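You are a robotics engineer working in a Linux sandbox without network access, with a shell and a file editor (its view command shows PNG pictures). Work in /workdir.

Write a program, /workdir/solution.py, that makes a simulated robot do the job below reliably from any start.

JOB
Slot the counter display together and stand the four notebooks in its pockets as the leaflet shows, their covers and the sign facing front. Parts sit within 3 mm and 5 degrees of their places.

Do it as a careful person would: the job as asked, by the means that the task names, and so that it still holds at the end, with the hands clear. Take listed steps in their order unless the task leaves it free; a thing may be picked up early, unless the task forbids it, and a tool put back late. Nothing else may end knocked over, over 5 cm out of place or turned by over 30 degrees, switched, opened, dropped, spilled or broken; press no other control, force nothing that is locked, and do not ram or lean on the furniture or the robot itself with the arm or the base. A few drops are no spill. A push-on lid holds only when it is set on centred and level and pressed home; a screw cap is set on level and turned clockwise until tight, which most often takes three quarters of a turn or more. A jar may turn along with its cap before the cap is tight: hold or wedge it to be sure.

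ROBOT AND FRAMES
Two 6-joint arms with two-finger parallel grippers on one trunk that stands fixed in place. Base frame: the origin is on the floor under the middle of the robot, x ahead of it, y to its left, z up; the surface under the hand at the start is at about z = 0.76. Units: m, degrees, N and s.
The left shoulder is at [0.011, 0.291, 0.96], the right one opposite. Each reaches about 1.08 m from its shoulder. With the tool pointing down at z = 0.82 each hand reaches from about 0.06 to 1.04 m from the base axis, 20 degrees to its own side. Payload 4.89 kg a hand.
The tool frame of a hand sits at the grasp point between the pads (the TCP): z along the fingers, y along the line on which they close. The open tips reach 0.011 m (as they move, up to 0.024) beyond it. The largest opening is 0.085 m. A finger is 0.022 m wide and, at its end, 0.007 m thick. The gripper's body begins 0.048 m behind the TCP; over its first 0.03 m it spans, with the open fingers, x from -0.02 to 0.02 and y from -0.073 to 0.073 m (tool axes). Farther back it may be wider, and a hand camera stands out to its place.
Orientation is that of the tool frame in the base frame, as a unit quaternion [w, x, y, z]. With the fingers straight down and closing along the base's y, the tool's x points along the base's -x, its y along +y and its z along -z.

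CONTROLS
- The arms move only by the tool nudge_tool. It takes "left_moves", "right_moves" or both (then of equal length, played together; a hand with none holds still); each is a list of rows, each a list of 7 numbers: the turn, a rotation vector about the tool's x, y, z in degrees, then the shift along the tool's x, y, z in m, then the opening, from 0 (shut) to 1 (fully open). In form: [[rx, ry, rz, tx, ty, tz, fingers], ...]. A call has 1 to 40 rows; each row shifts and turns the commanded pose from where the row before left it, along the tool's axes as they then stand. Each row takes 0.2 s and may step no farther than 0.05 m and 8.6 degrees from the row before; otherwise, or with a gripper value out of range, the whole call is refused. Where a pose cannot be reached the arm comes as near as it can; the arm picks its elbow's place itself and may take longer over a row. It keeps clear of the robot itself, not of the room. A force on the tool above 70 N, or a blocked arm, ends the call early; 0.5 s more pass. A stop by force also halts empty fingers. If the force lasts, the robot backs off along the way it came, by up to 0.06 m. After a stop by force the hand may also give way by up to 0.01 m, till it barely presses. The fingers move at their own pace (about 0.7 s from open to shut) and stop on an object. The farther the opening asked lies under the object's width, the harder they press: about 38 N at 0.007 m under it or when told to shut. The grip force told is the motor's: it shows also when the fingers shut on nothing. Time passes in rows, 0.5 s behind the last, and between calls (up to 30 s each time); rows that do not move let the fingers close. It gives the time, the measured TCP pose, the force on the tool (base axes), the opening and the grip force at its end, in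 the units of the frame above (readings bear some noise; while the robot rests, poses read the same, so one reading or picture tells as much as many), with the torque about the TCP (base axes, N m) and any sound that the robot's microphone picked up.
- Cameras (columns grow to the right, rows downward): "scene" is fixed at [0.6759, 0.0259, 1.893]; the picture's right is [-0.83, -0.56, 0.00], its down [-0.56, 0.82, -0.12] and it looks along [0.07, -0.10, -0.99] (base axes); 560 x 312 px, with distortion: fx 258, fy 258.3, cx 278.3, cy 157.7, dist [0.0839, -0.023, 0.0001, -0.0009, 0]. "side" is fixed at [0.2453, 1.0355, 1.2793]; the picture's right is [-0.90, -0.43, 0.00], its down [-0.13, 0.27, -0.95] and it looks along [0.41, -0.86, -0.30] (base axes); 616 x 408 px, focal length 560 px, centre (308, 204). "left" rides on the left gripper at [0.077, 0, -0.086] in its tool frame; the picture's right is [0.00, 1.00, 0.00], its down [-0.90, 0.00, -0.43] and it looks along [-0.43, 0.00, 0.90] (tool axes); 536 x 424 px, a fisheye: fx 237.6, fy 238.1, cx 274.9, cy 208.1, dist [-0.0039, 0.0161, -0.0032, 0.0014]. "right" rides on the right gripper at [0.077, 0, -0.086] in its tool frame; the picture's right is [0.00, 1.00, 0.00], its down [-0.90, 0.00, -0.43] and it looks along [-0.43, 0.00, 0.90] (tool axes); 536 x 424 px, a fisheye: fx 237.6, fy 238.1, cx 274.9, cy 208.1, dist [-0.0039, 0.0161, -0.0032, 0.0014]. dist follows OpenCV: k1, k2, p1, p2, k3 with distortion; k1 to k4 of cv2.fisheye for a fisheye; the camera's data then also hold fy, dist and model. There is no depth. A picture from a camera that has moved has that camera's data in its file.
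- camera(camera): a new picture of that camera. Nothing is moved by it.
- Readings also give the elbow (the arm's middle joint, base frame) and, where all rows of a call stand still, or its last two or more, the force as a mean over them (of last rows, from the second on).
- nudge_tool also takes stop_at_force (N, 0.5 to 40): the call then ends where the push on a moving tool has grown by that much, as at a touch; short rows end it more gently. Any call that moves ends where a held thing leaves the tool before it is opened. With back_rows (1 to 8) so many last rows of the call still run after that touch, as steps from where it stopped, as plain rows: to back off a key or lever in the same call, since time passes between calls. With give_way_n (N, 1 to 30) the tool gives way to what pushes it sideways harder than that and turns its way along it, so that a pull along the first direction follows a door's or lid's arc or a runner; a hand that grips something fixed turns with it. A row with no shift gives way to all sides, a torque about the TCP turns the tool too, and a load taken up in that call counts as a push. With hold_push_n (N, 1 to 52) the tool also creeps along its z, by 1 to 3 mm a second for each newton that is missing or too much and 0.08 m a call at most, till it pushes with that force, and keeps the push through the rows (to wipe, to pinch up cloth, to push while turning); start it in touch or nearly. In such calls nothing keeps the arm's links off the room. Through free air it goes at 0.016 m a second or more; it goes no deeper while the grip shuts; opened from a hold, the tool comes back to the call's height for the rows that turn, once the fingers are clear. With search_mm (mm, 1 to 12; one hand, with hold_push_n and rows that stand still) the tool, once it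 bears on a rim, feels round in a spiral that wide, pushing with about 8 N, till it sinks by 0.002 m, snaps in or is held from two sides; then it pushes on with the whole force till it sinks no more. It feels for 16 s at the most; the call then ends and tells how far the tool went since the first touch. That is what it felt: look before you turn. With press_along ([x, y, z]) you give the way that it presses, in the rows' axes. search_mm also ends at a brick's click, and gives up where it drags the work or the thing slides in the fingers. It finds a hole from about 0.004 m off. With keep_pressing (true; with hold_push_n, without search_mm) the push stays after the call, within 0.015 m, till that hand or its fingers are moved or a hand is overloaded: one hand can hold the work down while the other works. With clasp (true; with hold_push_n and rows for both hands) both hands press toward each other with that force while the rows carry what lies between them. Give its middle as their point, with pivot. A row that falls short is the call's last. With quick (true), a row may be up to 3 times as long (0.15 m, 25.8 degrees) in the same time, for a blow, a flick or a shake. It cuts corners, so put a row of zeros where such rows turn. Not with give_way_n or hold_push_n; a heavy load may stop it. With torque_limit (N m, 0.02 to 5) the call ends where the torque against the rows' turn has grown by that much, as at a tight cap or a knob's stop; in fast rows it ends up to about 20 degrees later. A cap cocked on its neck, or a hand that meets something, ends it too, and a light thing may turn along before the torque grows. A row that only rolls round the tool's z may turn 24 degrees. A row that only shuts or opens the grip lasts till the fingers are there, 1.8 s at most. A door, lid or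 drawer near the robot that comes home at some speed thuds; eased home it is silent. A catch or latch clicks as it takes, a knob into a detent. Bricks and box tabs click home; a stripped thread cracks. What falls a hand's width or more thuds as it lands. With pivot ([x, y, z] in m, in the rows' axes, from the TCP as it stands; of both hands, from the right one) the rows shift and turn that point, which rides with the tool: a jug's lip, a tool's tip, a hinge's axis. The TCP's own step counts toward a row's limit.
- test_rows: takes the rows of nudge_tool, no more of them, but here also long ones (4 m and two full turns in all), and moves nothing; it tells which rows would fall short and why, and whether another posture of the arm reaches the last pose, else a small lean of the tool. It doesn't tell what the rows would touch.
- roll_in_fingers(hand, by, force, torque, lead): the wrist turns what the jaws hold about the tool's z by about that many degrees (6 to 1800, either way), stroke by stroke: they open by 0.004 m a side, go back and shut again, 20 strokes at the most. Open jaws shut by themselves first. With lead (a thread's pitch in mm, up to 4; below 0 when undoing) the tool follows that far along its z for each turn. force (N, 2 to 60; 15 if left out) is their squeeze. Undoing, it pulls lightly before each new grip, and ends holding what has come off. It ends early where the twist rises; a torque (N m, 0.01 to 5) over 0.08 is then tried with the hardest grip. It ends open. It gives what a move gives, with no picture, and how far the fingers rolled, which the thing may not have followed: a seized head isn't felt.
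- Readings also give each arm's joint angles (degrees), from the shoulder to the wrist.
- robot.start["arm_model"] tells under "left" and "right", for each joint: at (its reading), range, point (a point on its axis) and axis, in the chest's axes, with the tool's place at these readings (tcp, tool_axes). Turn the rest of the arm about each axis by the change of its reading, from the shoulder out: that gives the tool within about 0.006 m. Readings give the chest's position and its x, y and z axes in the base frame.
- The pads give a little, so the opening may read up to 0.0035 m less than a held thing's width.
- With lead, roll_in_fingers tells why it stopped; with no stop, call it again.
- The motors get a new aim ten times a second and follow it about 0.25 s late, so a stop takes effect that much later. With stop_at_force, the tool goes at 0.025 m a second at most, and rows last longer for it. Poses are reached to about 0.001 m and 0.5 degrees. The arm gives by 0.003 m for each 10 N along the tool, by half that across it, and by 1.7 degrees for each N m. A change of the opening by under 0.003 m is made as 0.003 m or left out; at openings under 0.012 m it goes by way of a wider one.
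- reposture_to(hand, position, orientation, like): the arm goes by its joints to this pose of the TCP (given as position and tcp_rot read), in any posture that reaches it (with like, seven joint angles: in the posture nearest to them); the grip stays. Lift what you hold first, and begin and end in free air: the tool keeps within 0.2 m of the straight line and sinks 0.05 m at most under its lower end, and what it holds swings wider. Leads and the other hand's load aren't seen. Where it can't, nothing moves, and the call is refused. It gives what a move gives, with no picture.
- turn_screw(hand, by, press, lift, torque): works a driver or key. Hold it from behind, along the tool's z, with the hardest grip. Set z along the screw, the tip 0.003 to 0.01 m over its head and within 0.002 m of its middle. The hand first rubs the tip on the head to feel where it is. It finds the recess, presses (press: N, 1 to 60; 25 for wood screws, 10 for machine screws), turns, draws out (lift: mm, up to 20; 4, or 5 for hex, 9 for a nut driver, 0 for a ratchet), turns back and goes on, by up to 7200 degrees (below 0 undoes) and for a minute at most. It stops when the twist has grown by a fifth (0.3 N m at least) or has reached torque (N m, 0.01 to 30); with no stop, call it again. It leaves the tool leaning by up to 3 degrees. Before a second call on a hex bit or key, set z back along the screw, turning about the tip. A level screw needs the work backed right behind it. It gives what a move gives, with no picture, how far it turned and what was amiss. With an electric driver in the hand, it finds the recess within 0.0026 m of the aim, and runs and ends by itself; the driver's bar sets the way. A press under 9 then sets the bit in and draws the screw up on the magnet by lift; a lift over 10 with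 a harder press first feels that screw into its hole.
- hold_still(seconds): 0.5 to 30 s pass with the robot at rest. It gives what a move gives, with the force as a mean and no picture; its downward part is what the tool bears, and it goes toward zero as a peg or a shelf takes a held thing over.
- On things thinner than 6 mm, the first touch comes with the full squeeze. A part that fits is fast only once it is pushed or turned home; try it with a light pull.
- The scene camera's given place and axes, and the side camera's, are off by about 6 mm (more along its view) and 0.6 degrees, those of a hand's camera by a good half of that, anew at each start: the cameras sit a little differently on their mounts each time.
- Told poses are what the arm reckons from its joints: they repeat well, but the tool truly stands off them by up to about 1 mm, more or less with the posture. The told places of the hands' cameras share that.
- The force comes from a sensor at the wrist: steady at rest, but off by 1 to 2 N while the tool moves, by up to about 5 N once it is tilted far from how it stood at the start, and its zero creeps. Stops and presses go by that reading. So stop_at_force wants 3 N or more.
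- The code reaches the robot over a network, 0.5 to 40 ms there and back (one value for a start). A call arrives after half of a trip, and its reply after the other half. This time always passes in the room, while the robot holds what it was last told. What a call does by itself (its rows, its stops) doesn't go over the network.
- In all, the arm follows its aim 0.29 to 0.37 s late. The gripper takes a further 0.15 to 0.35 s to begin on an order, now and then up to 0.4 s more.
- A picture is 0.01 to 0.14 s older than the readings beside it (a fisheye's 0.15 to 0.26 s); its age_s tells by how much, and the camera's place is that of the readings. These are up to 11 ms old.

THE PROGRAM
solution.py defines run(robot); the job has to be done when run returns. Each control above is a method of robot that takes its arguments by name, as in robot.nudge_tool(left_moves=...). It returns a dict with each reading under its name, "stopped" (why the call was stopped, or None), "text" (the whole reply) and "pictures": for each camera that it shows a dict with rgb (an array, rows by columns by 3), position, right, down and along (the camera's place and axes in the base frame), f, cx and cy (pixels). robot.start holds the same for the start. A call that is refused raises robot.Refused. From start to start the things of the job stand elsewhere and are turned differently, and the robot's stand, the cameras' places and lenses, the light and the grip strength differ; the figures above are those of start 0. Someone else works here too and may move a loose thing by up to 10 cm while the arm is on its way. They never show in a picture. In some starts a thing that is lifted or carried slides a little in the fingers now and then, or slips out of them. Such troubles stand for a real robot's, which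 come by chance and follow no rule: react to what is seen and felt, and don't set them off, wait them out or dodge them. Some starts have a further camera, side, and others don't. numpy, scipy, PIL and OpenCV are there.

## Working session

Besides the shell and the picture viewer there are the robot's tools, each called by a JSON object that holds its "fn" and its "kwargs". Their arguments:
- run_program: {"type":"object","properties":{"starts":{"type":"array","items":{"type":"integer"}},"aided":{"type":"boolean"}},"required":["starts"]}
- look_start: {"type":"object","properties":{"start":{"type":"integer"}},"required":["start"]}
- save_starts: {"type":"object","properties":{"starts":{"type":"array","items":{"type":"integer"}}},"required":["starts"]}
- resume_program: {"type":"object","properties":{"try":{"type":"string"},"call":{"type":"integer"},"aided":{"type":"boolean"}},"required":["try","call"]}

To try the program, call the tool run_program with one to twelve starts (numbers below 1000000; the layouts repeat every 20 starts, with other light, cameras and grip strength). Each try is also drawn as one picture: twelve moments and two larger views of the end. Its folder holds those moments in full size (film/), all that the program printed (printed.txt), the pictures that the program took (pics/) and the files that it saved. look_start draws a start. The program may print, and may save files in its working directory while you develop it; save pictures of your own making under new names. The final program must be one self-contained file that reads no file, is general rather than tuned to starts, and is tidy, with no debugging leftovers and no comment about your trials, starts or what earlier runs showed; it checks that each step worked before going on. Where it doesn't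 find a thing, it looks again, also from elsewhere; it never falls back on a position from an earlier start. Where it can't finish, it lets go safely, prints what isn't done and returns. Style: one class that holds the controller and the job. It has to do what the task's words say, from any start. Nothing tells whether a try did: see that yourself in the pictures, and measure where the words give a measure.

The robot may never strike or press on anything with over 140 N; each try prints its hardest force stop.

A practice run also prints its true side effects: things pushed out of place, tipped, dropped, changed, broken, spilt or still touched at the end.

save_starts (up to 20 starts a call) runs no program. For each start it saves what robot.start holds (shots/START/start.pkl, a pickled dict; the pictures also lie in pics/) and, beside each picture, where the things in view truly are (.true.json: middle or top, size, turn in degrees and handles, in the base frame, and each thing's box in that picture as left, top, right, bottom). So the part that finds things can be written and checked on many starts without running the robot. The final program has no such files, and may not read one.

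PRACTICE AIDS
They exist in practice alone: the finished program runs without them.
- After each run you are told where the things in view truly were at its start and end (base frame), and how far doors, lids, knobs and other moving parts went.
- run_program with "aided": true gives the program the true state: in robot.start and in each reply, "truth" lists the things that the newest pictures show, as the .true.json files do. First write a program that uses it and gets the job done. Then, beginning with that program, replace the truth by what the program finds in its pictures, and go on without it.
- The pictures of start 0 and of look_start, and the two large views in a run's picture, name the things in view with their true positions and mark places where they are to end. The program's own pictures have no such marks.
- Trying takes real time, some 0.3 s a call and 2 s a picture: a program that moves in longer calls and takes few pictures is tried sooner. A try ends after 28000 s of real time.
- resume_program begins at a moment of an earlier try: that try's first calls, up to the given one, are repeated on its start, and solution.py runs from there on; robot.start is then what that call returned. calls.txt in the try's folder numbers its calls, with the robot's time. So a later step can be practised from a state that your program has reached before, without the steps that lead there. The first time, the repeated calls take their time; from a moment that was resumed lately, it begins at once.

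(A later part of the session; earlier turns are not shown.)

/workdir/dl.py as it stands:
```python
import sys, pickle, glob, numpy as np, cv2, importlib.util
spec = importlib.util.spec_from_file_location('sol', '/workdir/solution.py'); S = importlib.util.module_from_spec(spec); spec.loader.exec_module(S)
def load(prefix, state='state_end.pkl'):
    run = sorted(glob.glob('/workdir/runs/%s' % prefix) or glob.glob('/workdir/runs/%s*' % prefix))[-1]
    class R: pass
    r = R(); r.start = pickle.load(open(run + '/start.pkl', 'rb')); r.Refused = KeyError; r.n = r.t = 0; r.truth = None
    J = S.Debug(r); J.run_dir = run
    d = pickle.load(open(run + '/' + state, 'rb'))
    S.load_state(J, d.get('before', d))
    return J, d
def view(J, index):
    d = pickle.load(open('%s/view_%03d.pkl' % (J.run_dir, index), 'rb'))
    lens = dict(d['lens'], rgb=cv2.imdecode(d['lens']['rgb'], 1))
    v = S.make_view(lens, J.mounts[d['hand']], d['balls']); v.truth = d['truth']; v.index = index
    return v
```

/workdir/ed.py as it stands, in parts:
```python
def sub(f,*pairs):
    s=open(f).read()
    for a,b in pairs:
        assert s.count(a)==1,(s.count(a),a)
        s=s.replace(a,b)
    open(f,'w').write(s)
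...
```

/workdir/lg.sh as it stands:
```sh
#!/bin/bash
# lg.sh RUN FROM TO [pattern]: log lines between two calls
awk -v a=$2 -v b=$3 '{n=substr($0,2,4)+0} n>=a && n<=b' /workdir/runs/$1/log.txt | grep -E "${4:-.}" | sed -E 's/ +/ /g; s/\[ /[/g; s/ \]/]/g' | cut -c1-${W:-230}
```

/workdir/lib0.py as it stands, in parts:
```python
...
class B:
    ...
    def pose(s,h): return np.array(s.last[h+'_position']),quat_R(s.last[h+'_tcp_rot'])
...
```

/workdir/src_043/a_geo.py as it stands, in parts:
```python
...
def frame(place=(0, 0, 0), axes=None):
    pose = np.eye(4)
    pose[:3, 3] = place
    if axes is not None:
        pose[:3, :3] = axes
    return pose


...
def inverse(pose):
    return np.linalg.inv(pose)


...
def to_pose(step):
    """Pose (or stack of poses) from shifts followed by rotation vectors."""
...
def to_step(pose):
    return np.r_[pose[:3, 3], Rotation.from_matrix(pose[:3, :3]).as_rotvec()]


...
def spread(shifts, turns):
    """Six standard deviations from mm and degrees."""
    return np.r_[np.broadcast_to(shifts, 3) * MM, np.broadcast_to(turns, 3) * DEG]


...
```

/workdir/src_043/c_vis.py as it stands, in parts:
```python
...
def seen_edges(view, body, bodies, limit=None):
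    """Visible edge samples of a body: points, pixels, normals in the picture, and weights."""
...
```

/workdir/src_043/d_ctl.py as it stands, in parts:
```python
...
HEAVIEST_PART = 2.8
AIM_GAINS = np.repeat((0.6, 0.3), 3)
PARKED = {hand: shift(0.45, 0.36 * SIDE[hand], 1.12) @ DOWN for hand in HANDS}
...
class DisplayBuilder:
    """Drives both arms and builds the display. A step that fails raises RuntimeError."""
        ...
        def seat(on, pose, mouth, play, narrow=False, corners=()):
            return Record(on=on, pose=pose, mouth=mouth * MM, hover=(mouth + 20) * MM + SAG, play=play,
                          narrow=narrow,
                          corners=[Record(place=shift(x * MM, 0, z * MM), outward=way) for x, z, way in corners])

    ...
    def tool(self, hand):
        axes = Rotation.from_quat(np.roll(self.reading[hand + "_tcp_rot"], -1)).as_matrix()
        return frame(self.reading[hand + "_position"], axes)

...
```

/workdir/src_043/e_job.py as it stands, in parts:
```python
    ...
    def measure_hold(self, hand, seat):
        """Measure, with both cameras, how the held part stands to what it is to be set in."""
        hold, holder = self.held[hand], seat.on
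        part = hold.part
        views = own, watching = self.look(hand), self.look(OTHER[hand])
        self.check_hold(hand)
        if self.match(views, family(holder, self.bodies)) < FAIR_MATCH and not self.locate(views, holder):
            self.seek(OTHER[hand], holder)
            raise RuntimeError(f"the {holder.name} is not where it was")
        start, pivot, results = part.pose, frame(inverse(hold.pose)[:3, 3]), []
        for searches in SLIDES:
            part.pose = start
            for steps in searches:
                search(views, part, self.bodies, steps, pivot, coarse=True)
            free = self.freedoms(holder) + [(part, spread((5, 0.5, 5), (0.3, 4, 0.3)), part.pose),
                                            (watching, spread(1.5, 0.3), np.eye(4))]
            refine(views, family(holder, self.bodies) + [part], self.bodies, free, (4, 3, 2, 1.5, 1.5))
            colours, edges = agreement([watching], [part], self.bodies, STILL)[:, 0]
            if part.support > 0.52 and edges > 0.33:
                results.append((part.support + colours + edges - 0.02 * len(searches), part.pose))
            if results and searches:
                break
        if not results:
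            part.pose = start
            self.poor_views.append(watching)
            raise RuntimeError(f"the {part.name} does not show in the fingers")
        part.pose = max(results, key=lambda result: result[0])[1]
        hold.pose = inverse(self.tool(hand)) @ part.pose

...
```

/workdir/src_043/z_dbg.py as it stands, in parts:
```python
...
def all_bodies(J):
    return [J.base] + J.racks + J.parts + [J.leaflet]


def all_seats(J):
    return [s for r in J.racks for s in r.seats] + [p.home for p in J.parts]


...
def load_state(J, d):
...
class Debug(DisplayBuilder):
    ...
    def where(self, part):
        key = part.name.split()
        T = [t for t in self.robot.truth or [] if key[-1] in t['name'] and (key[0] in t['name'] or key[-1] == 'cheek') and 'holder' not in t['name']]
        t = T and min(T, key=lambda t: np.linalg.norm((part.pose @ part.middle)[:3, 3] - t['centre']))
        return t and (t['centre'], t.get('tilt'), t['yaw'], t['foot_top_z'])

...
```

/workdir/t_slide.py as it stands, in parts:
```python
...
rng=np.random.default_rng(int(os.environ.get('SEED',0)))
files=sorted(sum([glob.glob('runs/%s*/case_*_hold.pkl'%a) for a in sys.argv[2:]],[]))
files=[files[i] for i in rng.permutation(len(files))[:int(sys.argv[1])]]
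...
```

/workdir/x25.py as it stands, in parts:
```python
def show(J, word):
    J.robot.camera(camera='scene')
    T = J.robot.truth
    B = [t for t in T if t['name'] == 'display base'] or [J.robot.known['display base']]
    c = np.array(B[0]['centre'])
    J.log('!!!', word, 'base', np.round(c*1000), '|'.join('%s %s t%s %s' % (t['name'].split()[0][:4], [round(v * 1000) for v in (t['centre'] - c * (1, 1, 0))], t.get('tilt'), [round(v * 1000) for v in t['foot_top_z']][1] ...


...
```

{"fn": "run_program", "kwargs": {"starts": [102,103,104,105,106,107,108,109], "aided": true}}

```text
start 102: the program ran to its end; ended at 1148 s after 450 calls; force stops 0; side effects: none; picture: runs/043_start102/film.png
truly, at the start (base frame, m): plywood cheek middle [0.782, -0.276, 0.816], turned -127.0 degrees; plywood cheek middle [0.758, -0.308, 0.816], turned -127.0 degrees; plywood cheek middle [0.734, -0.34, 0.816], turned -127.0 degrees; low cross panel middle [0.717, 0.218, 0.795], turned -83.0 degrees; medium cross panel middle [0.767, 0.224, 0.808], turned -83.0 degrees; tall cross panel middle [0.816, 0.23, 0.82], turned -83.0 degrees; display sign middle [0.863, 0.235, 0.881], turned -83.0 degrees; green display notebook middle [0.662, -0.452, 0.841], turned -98.0 degrees; purple display notebook middle [0.712, -0.459, 0.841], turned -98.0 degrees; red display notebook middle [0.761, -0.466, 0.841], turned -98.0 degrees; orange display notebook middle [0.811, -0.472, 0.841], turned -98.0 degrees; notebook holder middle [0.737, -0.462, 0.781], turned -98.0 degrees; cheek holder middle [0.758, -0.308, 0.773], turned -127.0 degrees
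truly, at the end (base frame, m): plywood cheek middle [0.8, 0.022, 0.812], turned -90.0 degrees; plywood cheek middle [0.801, -0.081, 0.812], turned -90.0 degrees; plywood cheek middle [0.801, -0.184, 0.812], turned -90.0 degrees; low cross panel middle [0.769, -0.08, 0.808], turned -90.0 degrees; medium cross panel middle [0.785, -0.08, 0.82], turned -90.0 degrees; tall cross panel middle [0.801, -0.08, 0.833], turned -90.0 degrees; display sign middle [0.831, -0.08, 0.893], turned -90.0 degrees; green display notebook middle [0.776, -0.132, 0.853], turned -90.0 degrees; purple display notebook middle [0.792, -0.131, 0.883], turned -90.0 degrees; red display notebook middle [0.777, -0.029, 0.853], turned -90.0 degrees; orange display notebook middle [0.792, -0.03, 0.883], turned -89.0 degrees
The display is complete.

start 103: the program ran to its end; ended at 1109 s after 421 calls; force stops 0; side effects: none; picture: runs/043_start103/film.png
truly, at the start (base frame, m): plywood cheek middle [0.754, -0.147, 0.816], turned -91.0 degrees; plywood cheek middle [0.753, -0.187, 0.816], turned -91.0 degrees; plywood cheek middle [0.753, -0.227, 0.816], turned -91.0 degrees; low cross panel middle [0.574, 0.33, 0.795], turned -95.0 degrees; medium cross panel middle [0.624, 0.326, 0.808], turned -95.0 degrees; tall cross panel middle [0.674, 0.321, 0.82], turned -95.0 degrees; display sign middle [0.721, 0.316, 0.881], turned -95.0 degrees; green display notebook middle [0.773, -0.376, 0.841], turned -74.0 degrees; purple display notebook middle [0.821, -0.362, 0.841], turned -74.0 degrees; red display notebook middle [0.869, -0.348, 0.841], turned -74.0 degrees; orange display notebook middle [0.917, -0.334, 0.841], turned -74.0 degrees; cheek holder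 middle [0.753, -0.187, 0.773], turned -91.0 degrees; notebook holder middle [0.845, -0.355, 0.781], turned -74.0 degrees; panel holder middle [0.649, 0.323, 0.775], turned -95.0 degrees; display base middle [0.75, 0.02, 0.785], turned -90.0 degrees
truly, at the end (base frame, m): plywood cheek middle [0.75, 0.123, 0.812], turned -90.0 degrees; plywood cheek middle [0.75, 0.02, 0.812], turned -90.0 degrees; plywood cheek middle [0.75, -0.083, 0.812], turned -90.0 degrees; low cross panel middle [0.718, 0.021, 0.808], turned -90.0 degrees; medium cross panel middle [0.734, 0.021, 0.82], turned -90.0 degrees; tall cross panel middle [0.75, 0.02, 0.833], turned -90.0 degrees; display sign middle [0.78, 0.02, 0.893], turned -90.0 degrees; green display notebook middle [0.725, -0.03, 0.853], turned -90.0 degrees; purple display notebook middle [0.74, -0.029, 0.883], turned -90.0 degrees; red display notebook middle [0.725, 0.073, 0.853], turned -90.0 degrees; orange display notebook middle [0.742, 0.072, 0.883], turned -90.0 degrees; panel holder middle [0.649, 0.323, 0.775], turned -96.0 degrees
The display is complete.

start 104: the program ran to its end; ended at 871 s after 365 calls; force stops 0; side effects: none; picture: runs/043_start104/film.png
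truly, at the start (base frame, m): plywood cheek middle [0.695, -0.102, 0.816], turned -101.0 degrees; plywood cheek middle [0.688, -0.141, 0.816], turned -101.0 degrees; plywood cheek middle [0.68, -0.181, 0.816], turned -101.0 degrees; low cross panel middle [0.624, 0.401, 0.795], turned -108.0 degrees; medium cross panel middle [0.672, 0.385, 0.808], turned -108.0 degrees; tall cross panel middle [0.719, 0.37, 0.82], turned -108.0 degrees; display sign middle [0.764, 0.356, 0.881], turned -108.0 degrees; green display notebook middle [0.815, -0.297, 0.841], turned -114.0 degrees; purple display notebook middle [0.861, -0.317, 0.841], turned -114.0 degrees; red display notebook middle [0.906, -0.338, 0.841], turned -114.0 degrees; orange display notebook middle [0.952, -0.359, 0.841], turned -114.0 degrees; cheek holder middle [0.688, -0.141, 0.773], turned -101.0 degrees; panel holder middle [0.696, 0.378, 0.775], turned -108.0 degrees; display base middle [0.8, 0.07, 0.785], turned -90.0 degrees
truly, at the end (base frame, m): plywood cheek middle [0.8, 0.171, 0.812], turned -90.0 degrees; plywood cheek middle [0.8, 0.068, 0.812], turned -90.0 degrees; plywood cheek middle [0.8, -0.035, 0.812], turned -90.0 degrees; low cross panel middle [0.768, 0.069, 0.808], turned -90.0 degrees; medium cross panel middle [0.784, 0.068, 0.82], turned -90.0 degrees; tall cross panel middle [0.8, 0.068, 0.833], turned -90.0 degrees; display sign middle [0.624, 0.4, 0.88], turned -108.0 degrees; green display notebook middle [0.751, -0.256, 0.799], turned -117.0 degrees; purple display notebook middle [0.86, -0.317, 0.841], turned -114.0 degrees; red display notebook middle [0.906, -0.338, 0.841], turned -114.0 degrees; orange display notebook middle [0.951, -0.358, 0.841], turned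 -114.0 degrees; panel holder middle [0.696, 0.378, 0.775], turned -108.0 degrees
the green notebook does not show in the fingers; trying again
the green notebook does not show in the fingers; trying again
the green notebook does not show in the fingers; trying again
the green notebook does not show in the fingers; trying again
the green notebook does not show in the fingers; trying again
Giving up: the green notebook does not show in the fingers.
Not in place: green notebook, red notebook, purple notebook, orange notebook, sign

start 105: the program ran to its end; ended at 1451 s after 535 calls; force stops 0; side effects: none; picture: runs/043_start105/film.png
truly, at the start (base frame, m): plywood cheek middle [0.662, -0.181, 0.816], turned -82.0 degrees; plywood cheek middle [0.668, -0.22, 0.816], turned -82.0 degrees; plywood cheek middle [0.673, -0.26, 0.816], turned -82.0 degrees; low cross panel middle [0.729, 0.254, 0.795], turned -55.0 degrees; medium cross panel middle [0.77, 0.282, 0.808], turned -55.0 degrees; tall cross panel middle [0.812, 0.311, 0.82], turned -55.0 degrees; display sign middle [0.85, 0.337, 0.881], turned -55.0 degrees; green display notebook middle [0.837, -0.427, 0.841], turned -72.0 degrees; purple display notebook middle [0.885, -0.412, 0.841], turned -72.0 degrees; red display notebook middle [0.932, -0.397, 0.841], turned -72.0 degrees; orange display notebook middle [0.98, -0.381, 0.841], turned -72.0 degrees; panel holder middle [0.791, 0.296, 0.775], turned -55.0 degrees
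truly, at the end (base frame, m): plywood cheek middle [0.8, 0.071, 0.812], turned -90.0 degrees; plywood cheek middle [0.8, -0.031, 0.812], turned -90.0 degrees; plywood cheek middle [0.8, -0.134, 0.812], turned -90.0 degrees; low cross panel middle [0.768, -0.031, 0.808], turned -90.0 degrees; medium cross panel middle [0.784, -0.031, 0.82], turned -90.0 degrees; tall cross panel middle [0.8, -0.031, 0.833], turned -90.0 degrees; display sign middle [0.83, -0.031, 0.893], turned -90.0 degrees; green display notebook middle [0.775, -0.082, 0.853], turned -90.0 degrees; purple display notebook middle [0.79, -0.082, 0.883], turned -90.0 degrees; red display notebook middle [0.775, 0.021, 0.853], turned -90.0 degrees; orange display notebook middle [0.79, 0.021, 0.883], turned -90.0 degrees; cheek holder middle [0.668, -0.22, 0.773], turned -82.0 degrees
the orange notebook does not sit right; trying again
the orange notebook does not sit right; trying again
The display is complete.

start 106: the program ran to its end; ended at 1118 s after 434 calls; force stops 0; side effects: none; picture: runs/043_start106/film.png
truly, at the start (base frame, m): plywood cheek middle [0.643, -0.174, 0.816], turned -92.0 degrees; plywood cheek middle [0.642, -0.214, 0.816], turned -92.0 degrees; plywood cheek middle [0.641, -0.254, 0.816], turned -92.0 degrees; low cross panel middle [0.665, 0.323, 0.795], turned -85.0 degrees; medium cross panel middle [0.715, 0.327, 0.808], turned -85.0 degrees; tall cross panel middle [0.764, 0.332, 0.82], turned -85.0 degrees; display sign middle [0.811, 0.336, 0.881], turned -85.0 degrees; green display notebook middle [0.718, -0.391, 0.841], turned -88.0 degrees; purple display notebook middle [0.768, -0.389, 0.841], turned -88.0 degrees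; red display notebook middle [0.818, -0.388, 0.841], turned -88.0 degrees; orange display notebook middle [0.868, -0.386, 0.841], turned -88.0 degrees; cheek holder middle [0.642, -0.214, 0.773], turned -92.0 degrees; notebook holder middle [0.793, -0.388, 0.781], turned -88.0 degrees; panel holder middle [0.739, 0.329, 0.775], turned -85.0 degrees
truly, at the end (base frame, m): plywood cheek middle [0.75, 0.122, 0.812], turned -90.0 degrees; plywood cheek middle [0.75, 0.019, 0.812], turned -90.0 degrees; plywood cheek middle [0.75, -0.084, 0.812], turned -90.0 degrees; low cross panel middle [0.718, 0.019, 0.808], turned -90.0 degrees; medium cross panel middle [0.734, 0.019, 0.82], turned -90.0 degrees; tall cross panel middle [0.75, 0.019, 0.833], turned -90.0 degrees; display sign middle [0.78, 0.019, 0.893], turned -90.0 degrees; green display notebook middle [0.727, -0.032, 0.853], turned -90.0 degrees; purple display notebook middle [0.743, -0.032, 0.883], turned -91.0 degrees; red display notebook middle [0.727, 0.069, 0.853], turned -91.0 degrees; orange display notebook middle [0.743, 0.071, 0.883], turned -90.0 degrees; cheek holder middle [0.642, -0.213, 0.773], turned -92.0 degrees
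The display is complete.

start 107: the program ran to its end; ended at 1266 s after 476 calls; force stops 0; side effects: none; picture: runs/043_start107/film.png
truly, at the start (base frame, m): plywood cheek middle [0.721, -0.057, 0.816], turned -75.0 degrees; plywood cheek middle [0.732, -0.095, 0.816], turned -75.0 degrees; plywood cheek middle [0.743, -0.134, 0.816], turned -75.0 degrees; low cross panel middle [0.531, 0.427, 0.795], turned -88.0 degrees; medium cross panel middle [0.581, 0.429, 0.808], turned -88.0 degrees; tall cross panel middle [0.631, 0.431, 0.82], turned -88.0 degrees; display sign middle [0.678, 0.432, 0.881], turned -88.0 degrees; green display notebook middle [0.591, -0.236, 0.841], turned -100.0 degrees; purple display notebook middle [0.64, -0.245, 0.841], turned -100.0 degrees; red display notebook middle [0.69, -0.253, 0.841], turned -100.0 degrees; orange display notebook middle [0.739, -0.261, 0.841], turned -100.0 degrees; notebook holder middle [0.665, -0.249, 0.781], turned -100.0 degrees; cheek holder middle [0.732, -0.095, 0.773], turned -75.0 degrees; panel holder middle [0.606, 0.43, 0.775], turned -88.0 degrees; display base middle [0.7, 0.12, 0.785], turned -90.0 degrees
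truly, at the end (base frame, m): plywood cheek middle [0.699, 0.223, 0.812], turned -90.0 degrees; plywood cheek middle [0.699, 0.12, 0.812], turned -90.0 degrees; plywood cheek middle [0.699, 0.017, 0.812], turned -90.0 degrees; low cross panel middle [0.667, 0.12, 0.808], turned -90.0 degrees; medium cross panel middle [0.683, 0.12, 0.82], turned -90.0 degrees; tall cross panel middle [0.699, 0.12, 0.833], turned -90.0 degrees; display sign middle [0.729, 0.12, 0.893], turned -90.0 degrees; green display notebook middle [0.674, 0.068, 0.853], turned -89.0 degrees; purple display notebook middle [0.69, 0.068, 0.883], turned -90.0 degrees; red display notebook middle [0.674, 0.169, 0.853], turned -90.0 degrees; orange display notebook middle [0.689, 0.171, 0.883], turned -90.0 degrees; panel holder middle [0.606, 0.43, 0.775], turned -88.0 degrees; notebook holder middle [0.665, -0.249, 0.781], turned -100.0 degrees
the low panel does not sit right; trying again
The display is complete.

start 108: the program ran to its end; ended at 1262 s after 501 calls; force stops 0; side effects: none; picture: runs/043_start108/film.png
truly, at the start (base frame, m): plywood cheek middle [0.854, -0.052, 0.816], turned -92.0 degrees; plywood cheek middle [0.852, -0.092, 0.816], turned -92.0 degrees; plywood cheek middle [0.851, -0.132, 0.816], turned -92.0 degrees; low cross panel middle [0.682, 0.385, 0.795], turned -64.0 degrees; medium cross panel middle [0.727, 0.407, 0.808], turned -64.0 degrees; tall cross panel middle [0.772, 0.429, 0.82], turned -64.0 degrees; display sign middle [0.815, 0.449, 0.881], turned -64.0 degrees; green display notebook middle [0.696, -0.253, 0.841], turned -104.0 degrees; purple display notebook middle [0.745, -0.266, 0.841], turned -104.0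 degrees; red display notebook middle [0.793, -0.278, 0.841], turned -104.0 degrees; orange display notebook middle [0.842, -0.29, 0.841], turned -104.0 degrees; panel holder middle [0.75, 0.418, 0.775], turned -64.0 degrees; notebook holder middle [0.769, -0.272, 0.781], turned -104.0 degrees
truly, at the end (base frame, m): plywood cheek middle [0.85, 0.221, 0.812], turned -90.0 degrees; plywood cheek middle [0.851, 0.118, 0.812], turned -90.0 degrees; plywood cheek middle [0.851, 0.015, 0.812], turned -90.0 degrees; low cross panel middle [0.818, 0.119, 0.808], turned -90.0 degrees; medium cross panel middle [0.835, 0.119, 0.82], turned -90.0 degrees; tall cross panel middle [0.851, 0.118, 0.833], turned -90.0 degrees; display sign middle [0.88, 0.118, 0.893], turned -90.0 degrees; green display notebook middle [0.826, 0.066, 0.853], turned -90.0 degrees; purple display notebook middle [0.842, 0.067, 0.883], turned -90.0 degrees; red display notebook middle [0.826, 0.17, 0.853], turned -90.0 degrees; orange display notebook middle [0.843, 0.17, 0.883], turned -90.0 degrees
The display is complete.

start 109: the program ran to its end; ended at 945 s after 428 calls; force stops 0; side effects: none; picture: runs/043_start109/film.png
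truly, at the start (base frame, m): plywood cheek middle [0.8, -0.2, 0.816], turned -85.0 degrees; plywood cheek middle [0.803, -0.239, 0.816], turned -85.0 degrees; plywood cheek middle [0.806, -0.279, 0.816], turned -85.0 degrees; low cross panel middle [0.657, 0.229, 0.795], turned -56.0 degrees; medium cross panel middle [0.698, 0.257, 0.808], turned -56.0 degrees; tall cross panel middle [0.739, 0.285, 0.82], turned -56.0 degrees; display sign middle [0.778, 0.312, 0.881], turned -56.0 degrees; green display notebook middle [0.749, -0.399, 0.841], turned -88.0 degrees; purple display notebook middle [0.799, -0.397, 0.841], turned -88.0 degrees; red display notebook middle [0.848, -0.395, 0.841], turned -88.0 degrees; orange display notebook middle [0.898, -0.393, 0.841], turned -88.0 degrees; notebook holder middle [0.824, -0.396, 0.781], turned -88.0 degrees; cheek holder middle [0.803, -0.239, 0.773], turned -85.0 degrees; panel holder middle [0.719, 0.271, 0.775], turned -56.0 degrees; display base middle [0.75, -0.03, 0.785], turned -90.0 degrees
truly, at the end (base frame, m): plywood cheek middle [0.751, 0.072, 0.812], turned -90.0 degrees; plywood cheek middle [0.751, -0.031, 0.812], turned -90.0 degrees; plywood cheek middle [0.75, -0.134, 0.812], turned -90.0 degrees; low cross panel middle [0.719, -0.03, 0.808], turned -90.0 degrees; medium cross panel middle [0.735, -0.03, 0.82], turned -90.0 degrees; tall cross panel middle [0.751, -0.031, 0.833], turned -90.0 degrees; display sign middle [0.657, 0.229, 0.88], turned -56.0 degrees; green display notebook middle [0.727, -0.081, 0.853], turned -90.0 degrees; purple display notebook middle [0.796, -0.397, 0.841], turned -88.0 degrees; red display notebook middle [0.828, -0.394, 0.868], turned -88.0 degrees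; orange display notebook middle [0.898, -0.393, 0.841], turned -88.0 degrees; panel holder middle [0.719, 0.271, 0.775], turned -56.0 degrees
the red notebook does not come over its place; trying again
the red notebook does not come over its place; trying again
the red notebook does not come over its place; trying again
the red notebook does not show in the fingers; trying again
the red notebook does not show in the fingers; trying again
Giving up: the red notebook does not show in the fingers.
Not in place: red notebook, purple notebook, orange notebook, sign
```

```bash
cd /workdir; grep -n "MOVE green" runs/043_start104/log.txt | head -1; W=210 ./lg.sh 043_start104 280 365 | grep -v "^\S* \S* final" | head -40; echo; W=210 ./lg.sh 043_start109 300 428 | grep -v " final [a-z]* *[a-z]* \[" | head -60
```

```text
107:[285  714s] === MOVE green notebook to base right x 0 z -7 lean -15 flip 1 cost 0.18
[283 710s] send left 12 {'stop_at_force': 40} err [-0.99 -0.49 -8.54] [0.23 -0.39 0.21] F [-0.5 3.3 17.7] gap 0.0 []
[283 710s] send right 12 {'stop_at_force': 40} err [-0.45 2.91 -8.87] [-0.35 -0.53 0.22] F [0.6 1.7 15.8] gap 0.0 []
[283 710s] press [0. 0. -9.] [-0.27 0.07] left -0.3 d [1. 1.28] F [-0.5 3.3 17.7] right 0.1 d [0.46 0.99] F [0.6 1.7 15.8] 
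[285 714s] === MOVE green notebook to base right x 0 z -7 lean -15 flip 1 cost 0.18
[289 725s] locate notebook rack True agree [0.74 0.63] sup [0.45 0.68 0.79 0.76 0.65] moved [-1.03 -0.68 0.25] [-0. 0. 0.57] vs truth [-0.51 1.09 -0.82] yaw 0.2 tilt 0 case 48
[292 733s] locate notebook rack True agree [0.77 0.64] sup [0.37 0.65 0.82 0.77 0.72] moved [0.97 -0.27 0.91] [0.1 0.03 0.06] vs truth [-1.19 0.32 0.08] yaw 0.3 tilt 0 case 49
[295 739s] grip right x 0 z -7 lean -15 flip 1 gap 7.2 force 38.1 final True
[301 758s] hold green notebook vs seat [0.16 -0.51 124.14] [-0.29 0.22 -0.11] | in hand [-0.89 -1.65 -1.2] [-0.27 0.25 0.05] | holder [-1.18 0.36 -0.45] [0.02 0.03 0.07] sup 0.66 0.79 case 50
[304 762s] hold green notebook vs seat [-0.41 -0.99 83.1] [-0.39 0.1 0.09] | in hand [-0.29 -0.9 -0.06] [-0.41 0.17 0.22] | holder [0.08 0.01 -0.05] [-0.04 -0.02 -0.03] sup 0.65 0.70 case 51
[307 764s] hold green notebook vs seat [-0.6 -0.92 83.83] [-0.27 0.19 0.3] | in hand [-0.75 -0.91 0.72] [-0.36 0.41 0.19] | holder [0.12 -0.17 -0.24] [-0.01 -0.01 -0.] sup 0.60 0.70 case 52
[310 766s] hold green notebook vs seat [-0.03 -0.57 84.29] [-0.36 0.03 -0.1] | in hand [-0.58 -1.37 0.5] [-0.43 0.1 0.11] | holder [-0.17 0.32 -0.14] [0.02 -0. -0.02] sup 0.55 0.69 case 53
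[311 768s] lower 4 vs seat [0.57 -0.47 82.09] [-0.36 0.03 -0.1] dF [0. 0.4 1.6]
[314 769s] hold green notebook vs seat [-0. -1.25 86.08] [-0.53 -0.03 0.01] | in hand [-0.17 -0.8 0.64] [-0.17 -0.09 0.13] | holder [0.16 -0.23 0.13] [-0.03 0. 0.02] sup 0.61 0.72 case 54
[317 771s] hold green notebook vs seat [-1.27 -1.16 84.46] [-0.28 0.56 0.36] | in hand [-1.23 -1.47 1.19] [-0.51 0.54 0.24] | holder [0.12 0.15 -0.1] [0.02 0.01 -0.03] sup 0.57 0.72 case 55
[320 773s] hold green notebook vs seat [-1.81 -1.51 84.53] [-0.36 0.82 0.32] | in hand [-0.94 -0.99 0.41] [-0.32 0.5 0.02] | holder [-0.3 -0.16 -0.06] [0. 0. 0.03] sup 0.54 0.71 case 56
[323 775s] hold green notebook vs seat [-2.57 -1.58 85.51] [-0.7 0.84 0.1] | in hand [-0.63 -0.4 0.92] [-0.29 0.25 0.07] | holder [0.45 0.04 0.03] [0.08 -0.02 -0.04] sup 0.53 0.78 case 57
[326 778s] hold green notebook vs seat [-1.5 -0.55 85.62] [-0.11 0.57 0.26] | in hand [-0. 0. 0.] [-0. -0. -0.] | holder [-0.16 0.18 -0.25] [0.01 0.01 0.01] sup 0.51 0.78 case 58
[327 783s] send right 16 {'stop_at_force': 4} err [1.01 -0.09 4.] [-0.03 0.49 -0.1] F [-0.1 -1.2 -1.] gap 7.2 []
[327 783s] !!! FAIL RuntimeError('the green notebook does not show in the fingers')
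[327 783s] === MOVE green notebook to base right x 0 z -7 lean -30 flip 1 cost 0.31
[331 792s] hold green notebook vs seat [0.47 0. 124.14] [0. -0.27 0.18] | in hand [-0. 0. 0.] [-0. -0. -0.] | holder [0.05 -0.49 0.09] [-0.06 0.05 -0.03] sup 0.48 0.75 case 59
[332 795s] !!! FAIL RuntimeError('the green notebook does not show in the fingers')
[332 795s] === MOVE green notebook to base right x 0 z -7 lean -30 flip 1 cost 0.33
[336 803s] hold green notebook vs seat [0.88 0.51 124.69] [0.1 -0.22 -0.3] | in hand [-0. 0. 0.] [-0. -0. -0.] | holder [-0.33 0.26 0.12] [-0.03 -0.01 -0.01] sup 0.40 0.78 case 60
[337 806s] !!! FAIL RuntimeError('the green notebook does not show in the fingers')
[337 806s] === MOVE green notebook to base right x 0 z -7 lean -30 flip 1 cost 0.32
[341 812s] hold green notebook vs seat [0.11 -0.57 124.57] [0.09 -0.21 -0.33] | in hand [-0. 0. 0.] [-0. -0. -0.] | holder [0.3 0.1 0.31] [-0.01 -0.01 0.02] sup 0.49 0.75 case 61
[342 815s] !!! FAIL RuntimeError('the green notebook does not show in the fingers')
[342 815s] === MOVE green notebook to base right x 0 z -7 lean -30 flip 1 cost 0.31
[346 821s] hold green notebook vs seat [0.86 0.05 125.89] [-0. -0.27 0.16] | in hand [-0. 0. 0.] [-0. -0. -0.] | holder [-0.02 0.15 -0.28] [0.05 0.01 0.01] sup 0.46 0.74 case 62
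[347 824s] !!! FAIL RuntimeError('the green notebook does not show in the fingers')
[347 824s] === MOVE green notebook to base right x 0 z -7 lean -30 flip 1 cost 0.35
[351 831s] hold green notebook vs seat [-0.34 0.85 124.97] [0.38 0.17 0.16] | in hand [-0. 0. 0.] [-0. -0. -0.] | holder [0.13 -0.38 -0.02] [-0.04 -0.02 -0.03] sup 0.41 0.77 case 63
[352 834s] !!! FAIL RuntimeError('the green notebook does not show in the fingers')
[356 844s] hold green notebook vs seat [0.78 -0.17 80.19] [-0.28 0.19 0.36] | in hand [-0. 0. 0.] [-0. -0. -0.] | holder [-0.98 -0.33 -0.87] [-0.04 -0.02 -0.18] sup 0.37 0.62 case 64
[365 871s] END

[302 756s] hold red notebook vs seat [-0.33 -1. 83.98] [-0.2 -0.2 -0.03] | in hand [-0.79 -0.55 0.4] [-0.18 0.11 0.03] | holder [0.01 -0.14 -0.14] [-0.04 0.04 -0.02] sup 0.78 0.71 case 51
[305 758s] hold red notebook vs seat [-0.03 -0.86 83.03] [-0.5 -0.08 -0.05] | in hand [-0.25 -0.75 0.4] [-0.27 0.12 0.03] | holder [-0.1 -0.13 0.06] [-0. -0.03 0.04] sup 0.74 0.69 case 52
[306 761s] lower 4 vs seat [0.59 -1.45 69.64] [-0.5 -0.08 -0.05] dF [0. 0. 0.3]
[307 768s] lower 4 vs seat [0.66 0.18 2.93] [-0.34 0.41 0.04] dF [-1. -0.2 0.8]
[309 771s] lower 4 vs seat [2.26 0.94 2.53] [-0.09 0.33 0.13] dF [0.1 -0.3 1.2]
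[311 774s] lower 4 vs seat [-0.91 0.68 2.83] [0.31 -0.08 0.12] dF [1. 0. 0.9]
[313 778s] lower 4 vs seat [0.6 0.37 2.73] [-0.26 0. -0.04] dF [1.4 -1. 2.1]
[315 781s] lower 4 vs seat [0.21 -0.32 2.63] [0.31 0.08 -0.04] dF [0.2 -0.3 1.3]
[315 781s] !!! get_past False
[318 788s] hold red notebook vs seat [-1.66 -1.06 87.24] [0.12 0.61 0.17] | in hand [-1.62 -0.55 0.65] [-0.14 0.62 0.05] | holder [0.35 0.22 -0.09] [0.01 0.03 -0.16] sup 0.70 0.71 case 53
[321 790s] hold red notebook vs seat [-1.63 -0.64 84.14] [-0.26 0.46 -0.11] | in hand [-0.37 -0.57 0.43] [-0.36 0.36 0.08] | holder [0.17 -0.34 -0.1] [0.04 -0.02 0.02] sup 0.65 0.72 case 54
[324 792s] hold red notebook vs seat [-1.48 -1. 84.72] [-0.3 0.47 -0.08] | in hand [0.02 -0.61 0.36] [-0.29 0.1 0.02] | holder [0.09 0.06 -0.13] [0.01 0.01 -0.01] sup 0.68 0.74 case 55
[327 794s] hold red notebook vs seat [-1.39 -1.2 85.] [-0.52 0.62 0.1] | in hand [-0.11 -0.63 0.49] [-0.22 0.01 0.02] | holder [-0.02 0.19 0.] [0.02 -0.01 0.] sup 0.65 0.71 case 56
[330 796s] hold red notebook vs seat [-1.45 -0.94 85.14] [-0.22 0.67 0.18] | in hand [-0.79 -0.7 0.47] [-0.28 0.26 0.05] | holder [-0.11 -0.1 0.16] [-0.04 0.01 -0.02] sup 0.60 0.72 case 57
[333 798s] hold red notebook vs seat [-1.55 -1.06 85.67] [-0.31 0.89 0.34] | in hand [-1.04 -0.82 0.75] [-0.3 0.53 -0.01] | holder [-0.05 0.34 0.01] [-0.02 0.04 -0.02] sup 0.63 0.74 case 58
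[334 800s] send right 3 {'stop_at_force': 6} err [-0.21 0.01 -2.68] [-0.15 -0.25 -0.] F [-2.1 -2.7 11.7] gap 7.2 []
[335 804s] send right 16 {'stop_at_force': 4} err [-0.91 0.95 6.97] [0.06 0.31 0.15] F [0.5 -0.4 -1.2] gap 7.2 []
[335 804s] !!! FAIL RuntimeError('the red notebook does not come over its place')
[335 804s] === MOVE red notebook to base left x 0 z -7 lean 15 flip 1 cost 0.24
[339 809s] hold red notebook vs seat [-2.31 -0.78 121.64] [-0.38 0.55 -0.22] | in hand [-2.33 -0.89 -3.33] [-0.38 0.77 -0.14] | holder [0.1 -0.36 0.32] [-0.01 -0.02 -0.08] sup 0.60 0.75 case 59
[342 813s] hold red notebook vs seat [0.68 -0.64 85.04] [-0.26 -0.26 -0.25] | in hand [-0.52 -1.03 1.55] [-0.38 0.37 -0.06] | holder [0.21 -0.18 -0.3] [0.05 0.01 0.03] sup 0.60 0.75 case 60
[343 815s] lower 4 vs seat [0.49 -0.83 84.94] [-0.34 -0.18 -0.25] dF [0.3 -0.3 0.8]
[346 816s] hold red notebook vs seat [0.23 -1.18 85.32] [-0.5 0.02 -0.28] | in hand [-0.36 -0.81 -0.36] [-0.24 0.29 -0.02] | holder [-0.36 0.04 -0.04] [0.01 -0. 0.01] sup 0.61 0.74 case 61
[349 818s] hold red notebook vs seat [0.46 -1.3 85.28] [-0.48 -0.1 0.22] | in hand [-0.15 -0.48 0.56] [-0.3 0.06 0.03] | holder [0.15 0.18 0.29] [0. 0.01 0.02] sup 0.64 0.77 case 62
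[352 820s] hold red notebook vs seat [-0.17 -1.3 85.58] [-0.18 0.17 0.28] | in hand [-0.41 -0.87 0.31] [-0.27 0.02 -0.05] | holder [-0.09 -0.21 -0.29] [-0.01 0. -0.] sup 0.61 0.77 case 63
[353 822s] send right 3 {'stop_at_force': 6} err [0.4 0.39 -2.49] [-0.26 -0.1 0.03] F [-1.7 -3.1 10.8] gap 7.2 []
[355 822s] hold red notebook vs seat [-0.28 -1.53 85.67] [-0.34 0.03 -0.07] | in hand [-0.66 -0.26 0.38] [-0.12 -0.07 -0.04] | holder [0.05 0.39 0.18] [0. 0.02 -0.02] sup 0.63 0.77 case 64
[358 824s] hold red notebook vs seat [-0.52 -1.23 85.65] [-0.46 0.43 0.19] | in hand [-0.16 -0.49 0.47] [-0.26 0.21 0.03] | holder [0.04 -0.21 0.03] [-0.03 -0.01 -0.06] sup 0.63 0.74 case 65
[361 826s] hold red notebook vs seat [-1.11 -1.17 85.95] [-0.36 0.8 -0.02] | in hand [-1.72 -0.89 0.52] [-0.27 0.85 0.06] | holder [0.02 0.18 -0.22] [0.02 0.03 -0.05] sup 0.60 0.75 case 66
[363 832s] send right 16 {'stop_at_force': 4} err [-1.95 -0.09 12.14] [0.32 0.3 0.07] F [0.4 -0.5 -1.] gap 7.2 []
[363 832s] !!! FAIL RuntimeError('the red notebook does not come over its place')
[363 832s] === MOVE red notebook to base right x 0 z -4 lean -15 flip 1 cost 0.18
[368 839s] hold red notebook vs seat [-3.72 0.7 123.] [0.2 1.92 0.13] | in hand [-3.9 0.05 -2.01] [-0.03 2.09 0.11] | holder [0.12 0.12 0.14] [-0.02 -0.05 0.03] sup 0.54 0.75 case 67
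[371 843s] hold red notebook vs seat [-0.47 -0.62 86.46] [-0.06 0.15 0.11] | in hand [-0.64 -0.93 2.02] [-0.31 0.33 0.01] | holder [0.19 -0.11 0.1] [-0. 0.04 0.01] sup 0.52 0.77 case 68
[372 845s] send right 3 {'stop_at_force': 6} err [1.18 -0.33 -3.12] [-0.21 -0.48 -0.1] F [-0.5 -1.7 7.6] gap 7.2 []
[374 845s] hold red notebook vs seat [-0.71 -1.33 86.87] [-0.56 0.42 0.13] | in hand [-0.18 -1.06 0.67] [-0.34 0. 0.05] | holder [-0.19 -0.13 0.03] [0.05 0. 0.04] sup 0.66 0.77 case 69
[377 847s] hold red notebook vs seat [-0.9 -1.57 87.02] [-0.4 0.48 -0.14] | in hand [-0.3 -0.95 0.43] [-0.3 -0.06 0.1] | holder [-0.17 0.21 0.07] [-0.01 0.02 -0.01] sup 0.64 0.77 case 70
[380 849s] hold red notebook vs seat [-1.06 -1.94 87.15] [-0.62 0.73 -0.02] | in hand [-0.17 -0.16 0.52] [-0.12 -0.01 -0.01] | holder [0.11 -0. 0.02] [-0.02 -0.01 -0.03] sup 0.67 0.75 case 71
[383 851s] hold red notebook vs seat [-1.05 -1.99 87.21] [-0.59 0.74 -0.03] | in hand [-0.26 0.08 0.07] [0.03 0. 0.02] | holder [-0.05 0.04 -0.07] [-0.02 0. 0.03] sup 0.64 0.77 case 72
[385 856s] send right 15 {'stop_at_force': 4} err [1.9 0.04 -0.64] [-0.6 -0.74 0.03] F [0.7 -0.6 -1.] gap 7.2 []
[385 856s] !!! FAIL RuntimeError('the red notebook does not come over its place')
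[385 856s] === MOVE red notebook to base left x 0 z -11 lean 15 flip 1 cost 0.24
[386 858s] send right 7 {} err [0.46 -0.26 -0.2] [-0.6 -0.74 0.03] F [0.7 -0.6 -0.7] gap 7.2 []
[390 864s] hold red notebook vs seat [-0.44 -0.2 124.99] [-0.24 0.34 0.05] | in hand [0. 0. 0.] [0. -0. -0.] | holder [-0.03 -0.14 0.12] [0. -0.05 -0.07] sup 0.50 0.77 case 73
[391 866s] !!! FAIL RuntimeError('the red notebook does not show in the fingers')
[391 866s] === MOVE red notebook to base left x 0 z -11 lean 15 flip 1 cost 0.24
[395 873s] hold red notebook vs seat [8.26 -0.46 119.6] [-0.58 -2.53 -0.14] | in hand [8.69 -0.33 -5.18] [-0.32 -2.91 -0.2] | holder [-0.04 -0.06 0.2] [-0.04 -0.02 -0.] sup 0.58 0.74 case 74
[398 876s] hold red notebook vs seat [0.11 -0.84 124.95] [-0.1 -0.08 -0.35] | in hand [0.53 -0.17 -0.21] [-0.11 -0.38 -0.16] | holder [0.19 0.25 -0.14] [0.01 0.01 -0.] sup 0.57 0.73 case 75
[401 880s] hold red notebook vs seat [0.26 -1.42 83.18] [-0.5 -0.18 -0.03] | in hand [0.08 -0.82 0.03] [-0.42 -0.08 -0.11] | holder [0.06 -0.07 0.1] [-0.01 0.04 0.04] sup 0.62 0.73 case 76
[404 882s] hold red notebook vs seat [-0.33 -1.71 83.22] [-0.59 0.08 0.02] | in hand [0.46 -0.78 -0.04] [-0.33 -0.15 0.01] | holder [-0.02 -0.2 -0.3] [-0. -0. 0.] sup 0.61 0.72 case 77
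[407 884s] hold red notebook vs seat [-0.63 -0.09 82.94] [0.13 0.17 -0.01] | in hand [0. -0. 0.] [-0. -0. -0.] | holder [-0. -0.04 0.08] [-0.01 -0.02 -0.02] sup 0.51 0.71 case 78
[408 889s] !!! FAIL RuntimeError('the red notebook does not show in the fingers')
[408 889s] === MOVE red notebook to base left x 0 z -7 lean 15 flip 1 cost 0.23
[412 896s] hold red notebook vs seat [-0.78 0.78 125.61] [0.14 0.13 -0.03] | in hand [0. -0. 0.] [-0. -0. -0.] | holder [-0.07 0.11 -0.11] [0.04 0.01 0.02] sup 0.45 0.73 case 79
[413 899s] !!! FAIL RuntimeError('the red notebook does not show in the fingers')
[418 914s] hold red notebook vs seat [0.11 0.4 81.11] [-0.22 0.11 -0.16] | in hand [0. -0. 0.] [-0. -0. -0.] | holder [0.11 -0.42 -0.86] [0.08 -0.03 0.13] sup 0.46 0.65 case 80
[426 943s] send left 34 {} err [-2. 1.3 2.5] [0.34 -0.11 0.46] F [-0.2 0.1 -0.2] gap 85.2 []
[428 945s] END
```

```bash
cd /workdir && cat > t_zoom.py <<'EOF'
from dl import *
# t_zoom.py RUN:case body [before|after] : zoomed crops with overlay
run,c=sys.argv[1].split(':')
f=glob.glob('runs/%s*/case_%03d_*.pkl'%(run,int(c)))[0]
J,d=load(f.split('/')[1],f.split('/')[2])
ims=[]
for when in sys.argv[3:] or ['after']:
  S.load_state(J,d[when]); row=[]
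  for i in d['views'][:2]:
    v=view(J,i); b=[b for b in S.all_bodies(J) if sys.argv[2] in b.name][0]
    px=S.seen_edges(v,b,J.bodies)[1]
    c0=(px.min(0)+px.max(0))/2; r=max(np.ptp(px,axis=0))/2+18; k=620/(2*r)
    M=np.array([[k,0,310-k*c0[0]],[0,k,310-k*c0[1]]])
    im=cv2.warpAffine(v.lens['rgb'][...,::-1].copy(),M,(620,620),flags=cv2.INTER_CUBIC)
    for u in px: cv2.circle(im,tuple(np.round(M@np.r_[u,1]).astype(int)),1,(255,0,255),-1)
    row.append(im)
  ims.append(np.hstack(row))
cv2.imwrite('v/show.png',np.vstack(ims))
EOF
python3 t_zoom.py 043_start104:50 "green note" before after
```

```text
(no output)
```

View /workdir/v/show.png

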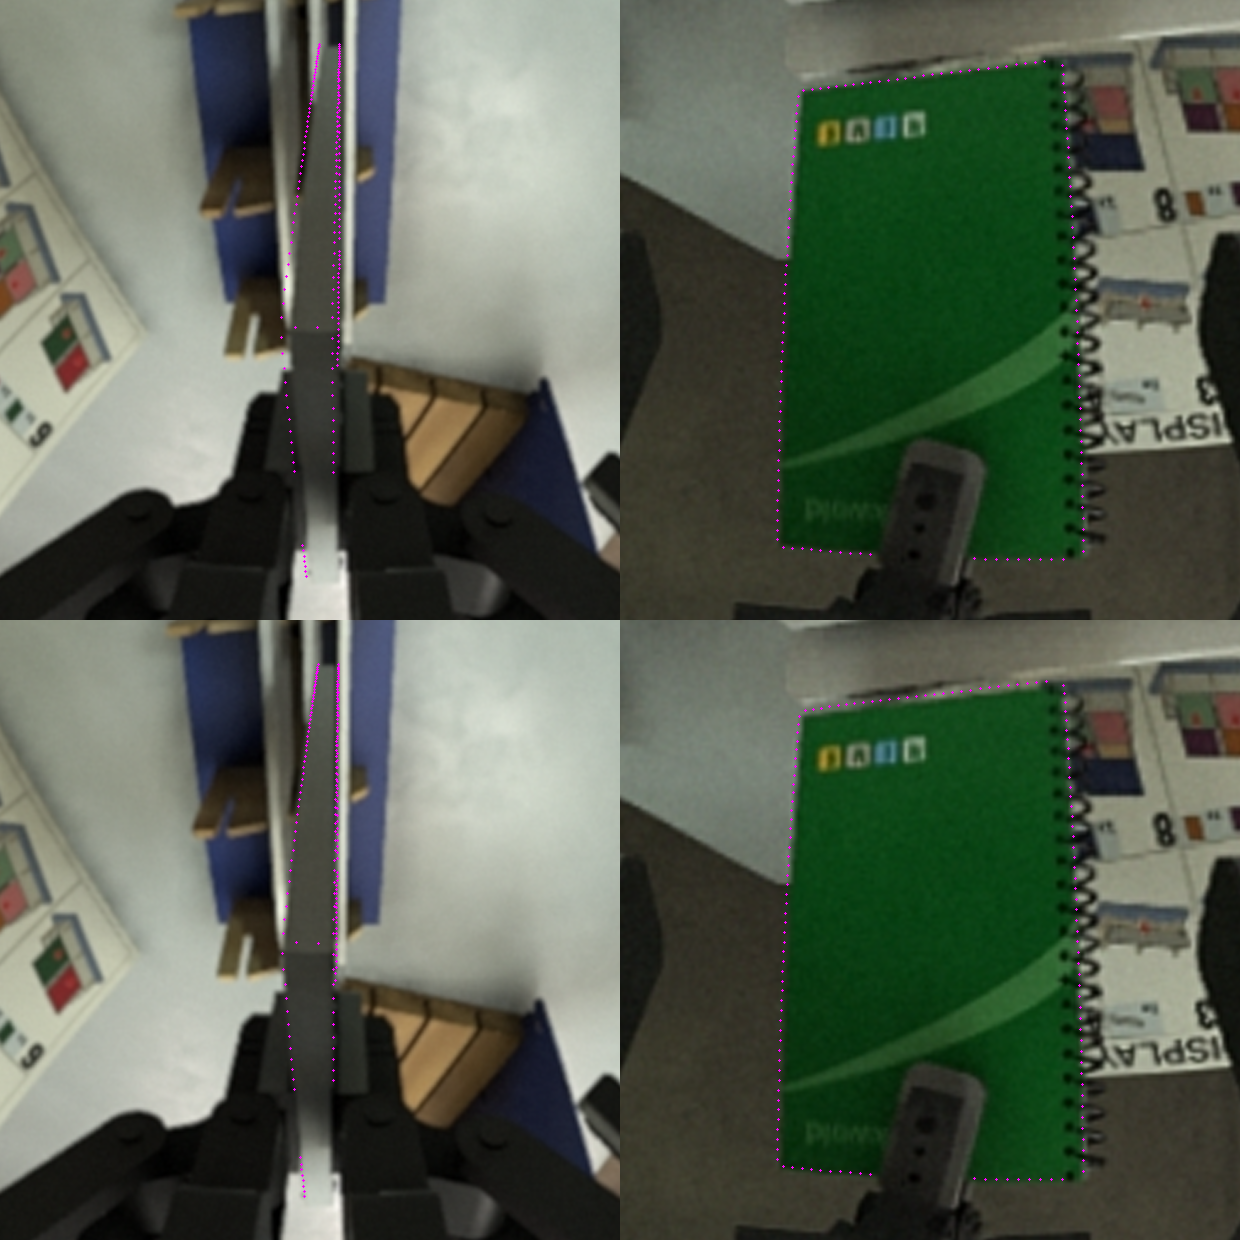

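```bash
cd /workdir && sed -n 30,88p src/a_geo.py | grep -n "def to_pose" -A18; cat > e6.py <<'EOF'
from ed import *
sub(E,('''        """Measure, with both cameras, how the held part stands to what it is to be set in."""''',
'''        """Measure, with both cameras, how the held part stands to what it is to be set in.

        The part can only have slid in its own plane; across it the fit takes up the cameras' errors."""'''),
('''        start, pivot, results = part.pose, frame(inverse(hold.pose)[:3, 3]), []
''','''        start = self.tool(hand) @ inverse(hold.grasp) @ to_pose(to_step(hold.grasp @ hold.pose) * IN_PLANE)
        pivot, results = frame(inverse(hold.pose)[:3, 3]), []
        play = spread((5, 0.5, 5), (0.3, 4, 0.3)) * np.where(IN_PLANE, 1, FACT)
'''),
('''(part, spread((5, 0.5, 5), (0.3, 4, 0.3)), part.pose),
                                            (watching,''','''(part, play, part.pose), (watching,'''))
sub(D,('''AIM_GAINS =''','''FACT = 1
IN_PLANE = np.array([1, 0, 1, 0, 1, 0])
AIM_GAINS ='''))
EOF
python3 e6.py; python3 build.py; cat > t_hold.py <<'EOF'
from dl import *
k,n=int(sys.argv[1]),int(sys.argv[2])
files=[f for p in sys.argv[3:] for f in sorted(glob.glob('runs/%s*/case_*_hold.pkl'%p))]
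for f in files[k::n]:
    J,d=load(f.split('/')[1],f.split('/')[2])
    if len(d['views'])!=2: continue
    hand=d['hand']; seat=S.all_seats(J)[d['seat']]; out=[]
    V=[view(J,i) for i in d['views']]
    for fact in (1,0.2):
        S.FACT=fact; S.load_state(J,d['before']); hold=J.held[hand]
        for v in V: v.slack=np.eye(4)
        it=iter(V); J.look=lambda h: next(it)
        try: S.DisplayBuilder.measure_hold(J,hand,seat); ok=1
        except Exception as e: ok=0
        part=hold.part
        rel=S.to_step(S.inverse(seat.on.pose@seat.pose)@part.pose)/S.spread(1,1)
        out+=[ok,part.support,*(S.to_step(hold.grasp@hold.pose)/S.spread(1,1)),*rel]
    print(f.split('/')[1],f.split('/')[2][5:8],part.name.replace(' ','_'),seat.on.name.replace(' ','_'),*['%.2f'%x for x in out],flush=True)
EOF
export OMP_NUM_THREADS=1 OPENBLAS_NUM_THREADS=1; time (timeout 570 python3 t_hold.py 0 2 043 > v/h0.txt 2>&1 & timeout 570 python3 t_hold.py 1 2 043 > v/h1.txt 2>&1; wait); cat v/h0.txt v/h1.txt | sort > v/h.txt; wc -l v/h.txt; tail -2 v/h.txt
```

```text
27:def to_pose(step):
28-    """Pose (or stack of poses) from shifts followed by rotation vectors."""
29-    step = np.asarray(step, float)
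30-    pose = np.zeros(step.shape[:-1] + (4, 4))
31-    pose[..., :3, :3] = Rotation.from_rotvec(step[..., 3:]).as_matrix()
32-    pose[..., :3, 3] = step[..., :3]
33-    pose[..., 3, 3] = 1
34-    return pose
35-
36-
37-def to_step(pose):
38-    return np.r_[pose[:3, 3], Rotation.from_matrix(pose[:3, :3]).as_rotvec()]
39-
40-
41-def apart(first, second):
42-    """Distance (m) and angle (degrees) between two poses."""
43-    step = to_step(inverse(first) @ second)
44-    return np.linalg.norm(step[:3]), np.linalg.norm(step[3:]) / DEG
45-
2604 lines
250 v/h.txt
043_start109 079 red_notebook base 1.00 0.70 -9.58 0.19 0.29 -0.06 5.04 0.03 -2.48 19.03 126.13 7.48 0.97 0.20 1.00 0.72 -9.48 0.08 0.39 -0.07 5.08 0.02 -2.45 18.94 126.17 7.47 0.99 0.19
043_start109 080 red_notebook notebook_rack 1.00 0.66 -10.11 0.32 1.50 -0.03 4.86 0.23 -2.39 18.56 82.57 7.13 0.76 0.25 1.00 0.66 -10.07 0.16 1.61 -0.11 4.87 0.04 -2.38 18.40 82.57 7.05 0.78 0.06
real	6m28.141s
user	12m41.616s
sys	0m1.032s
```

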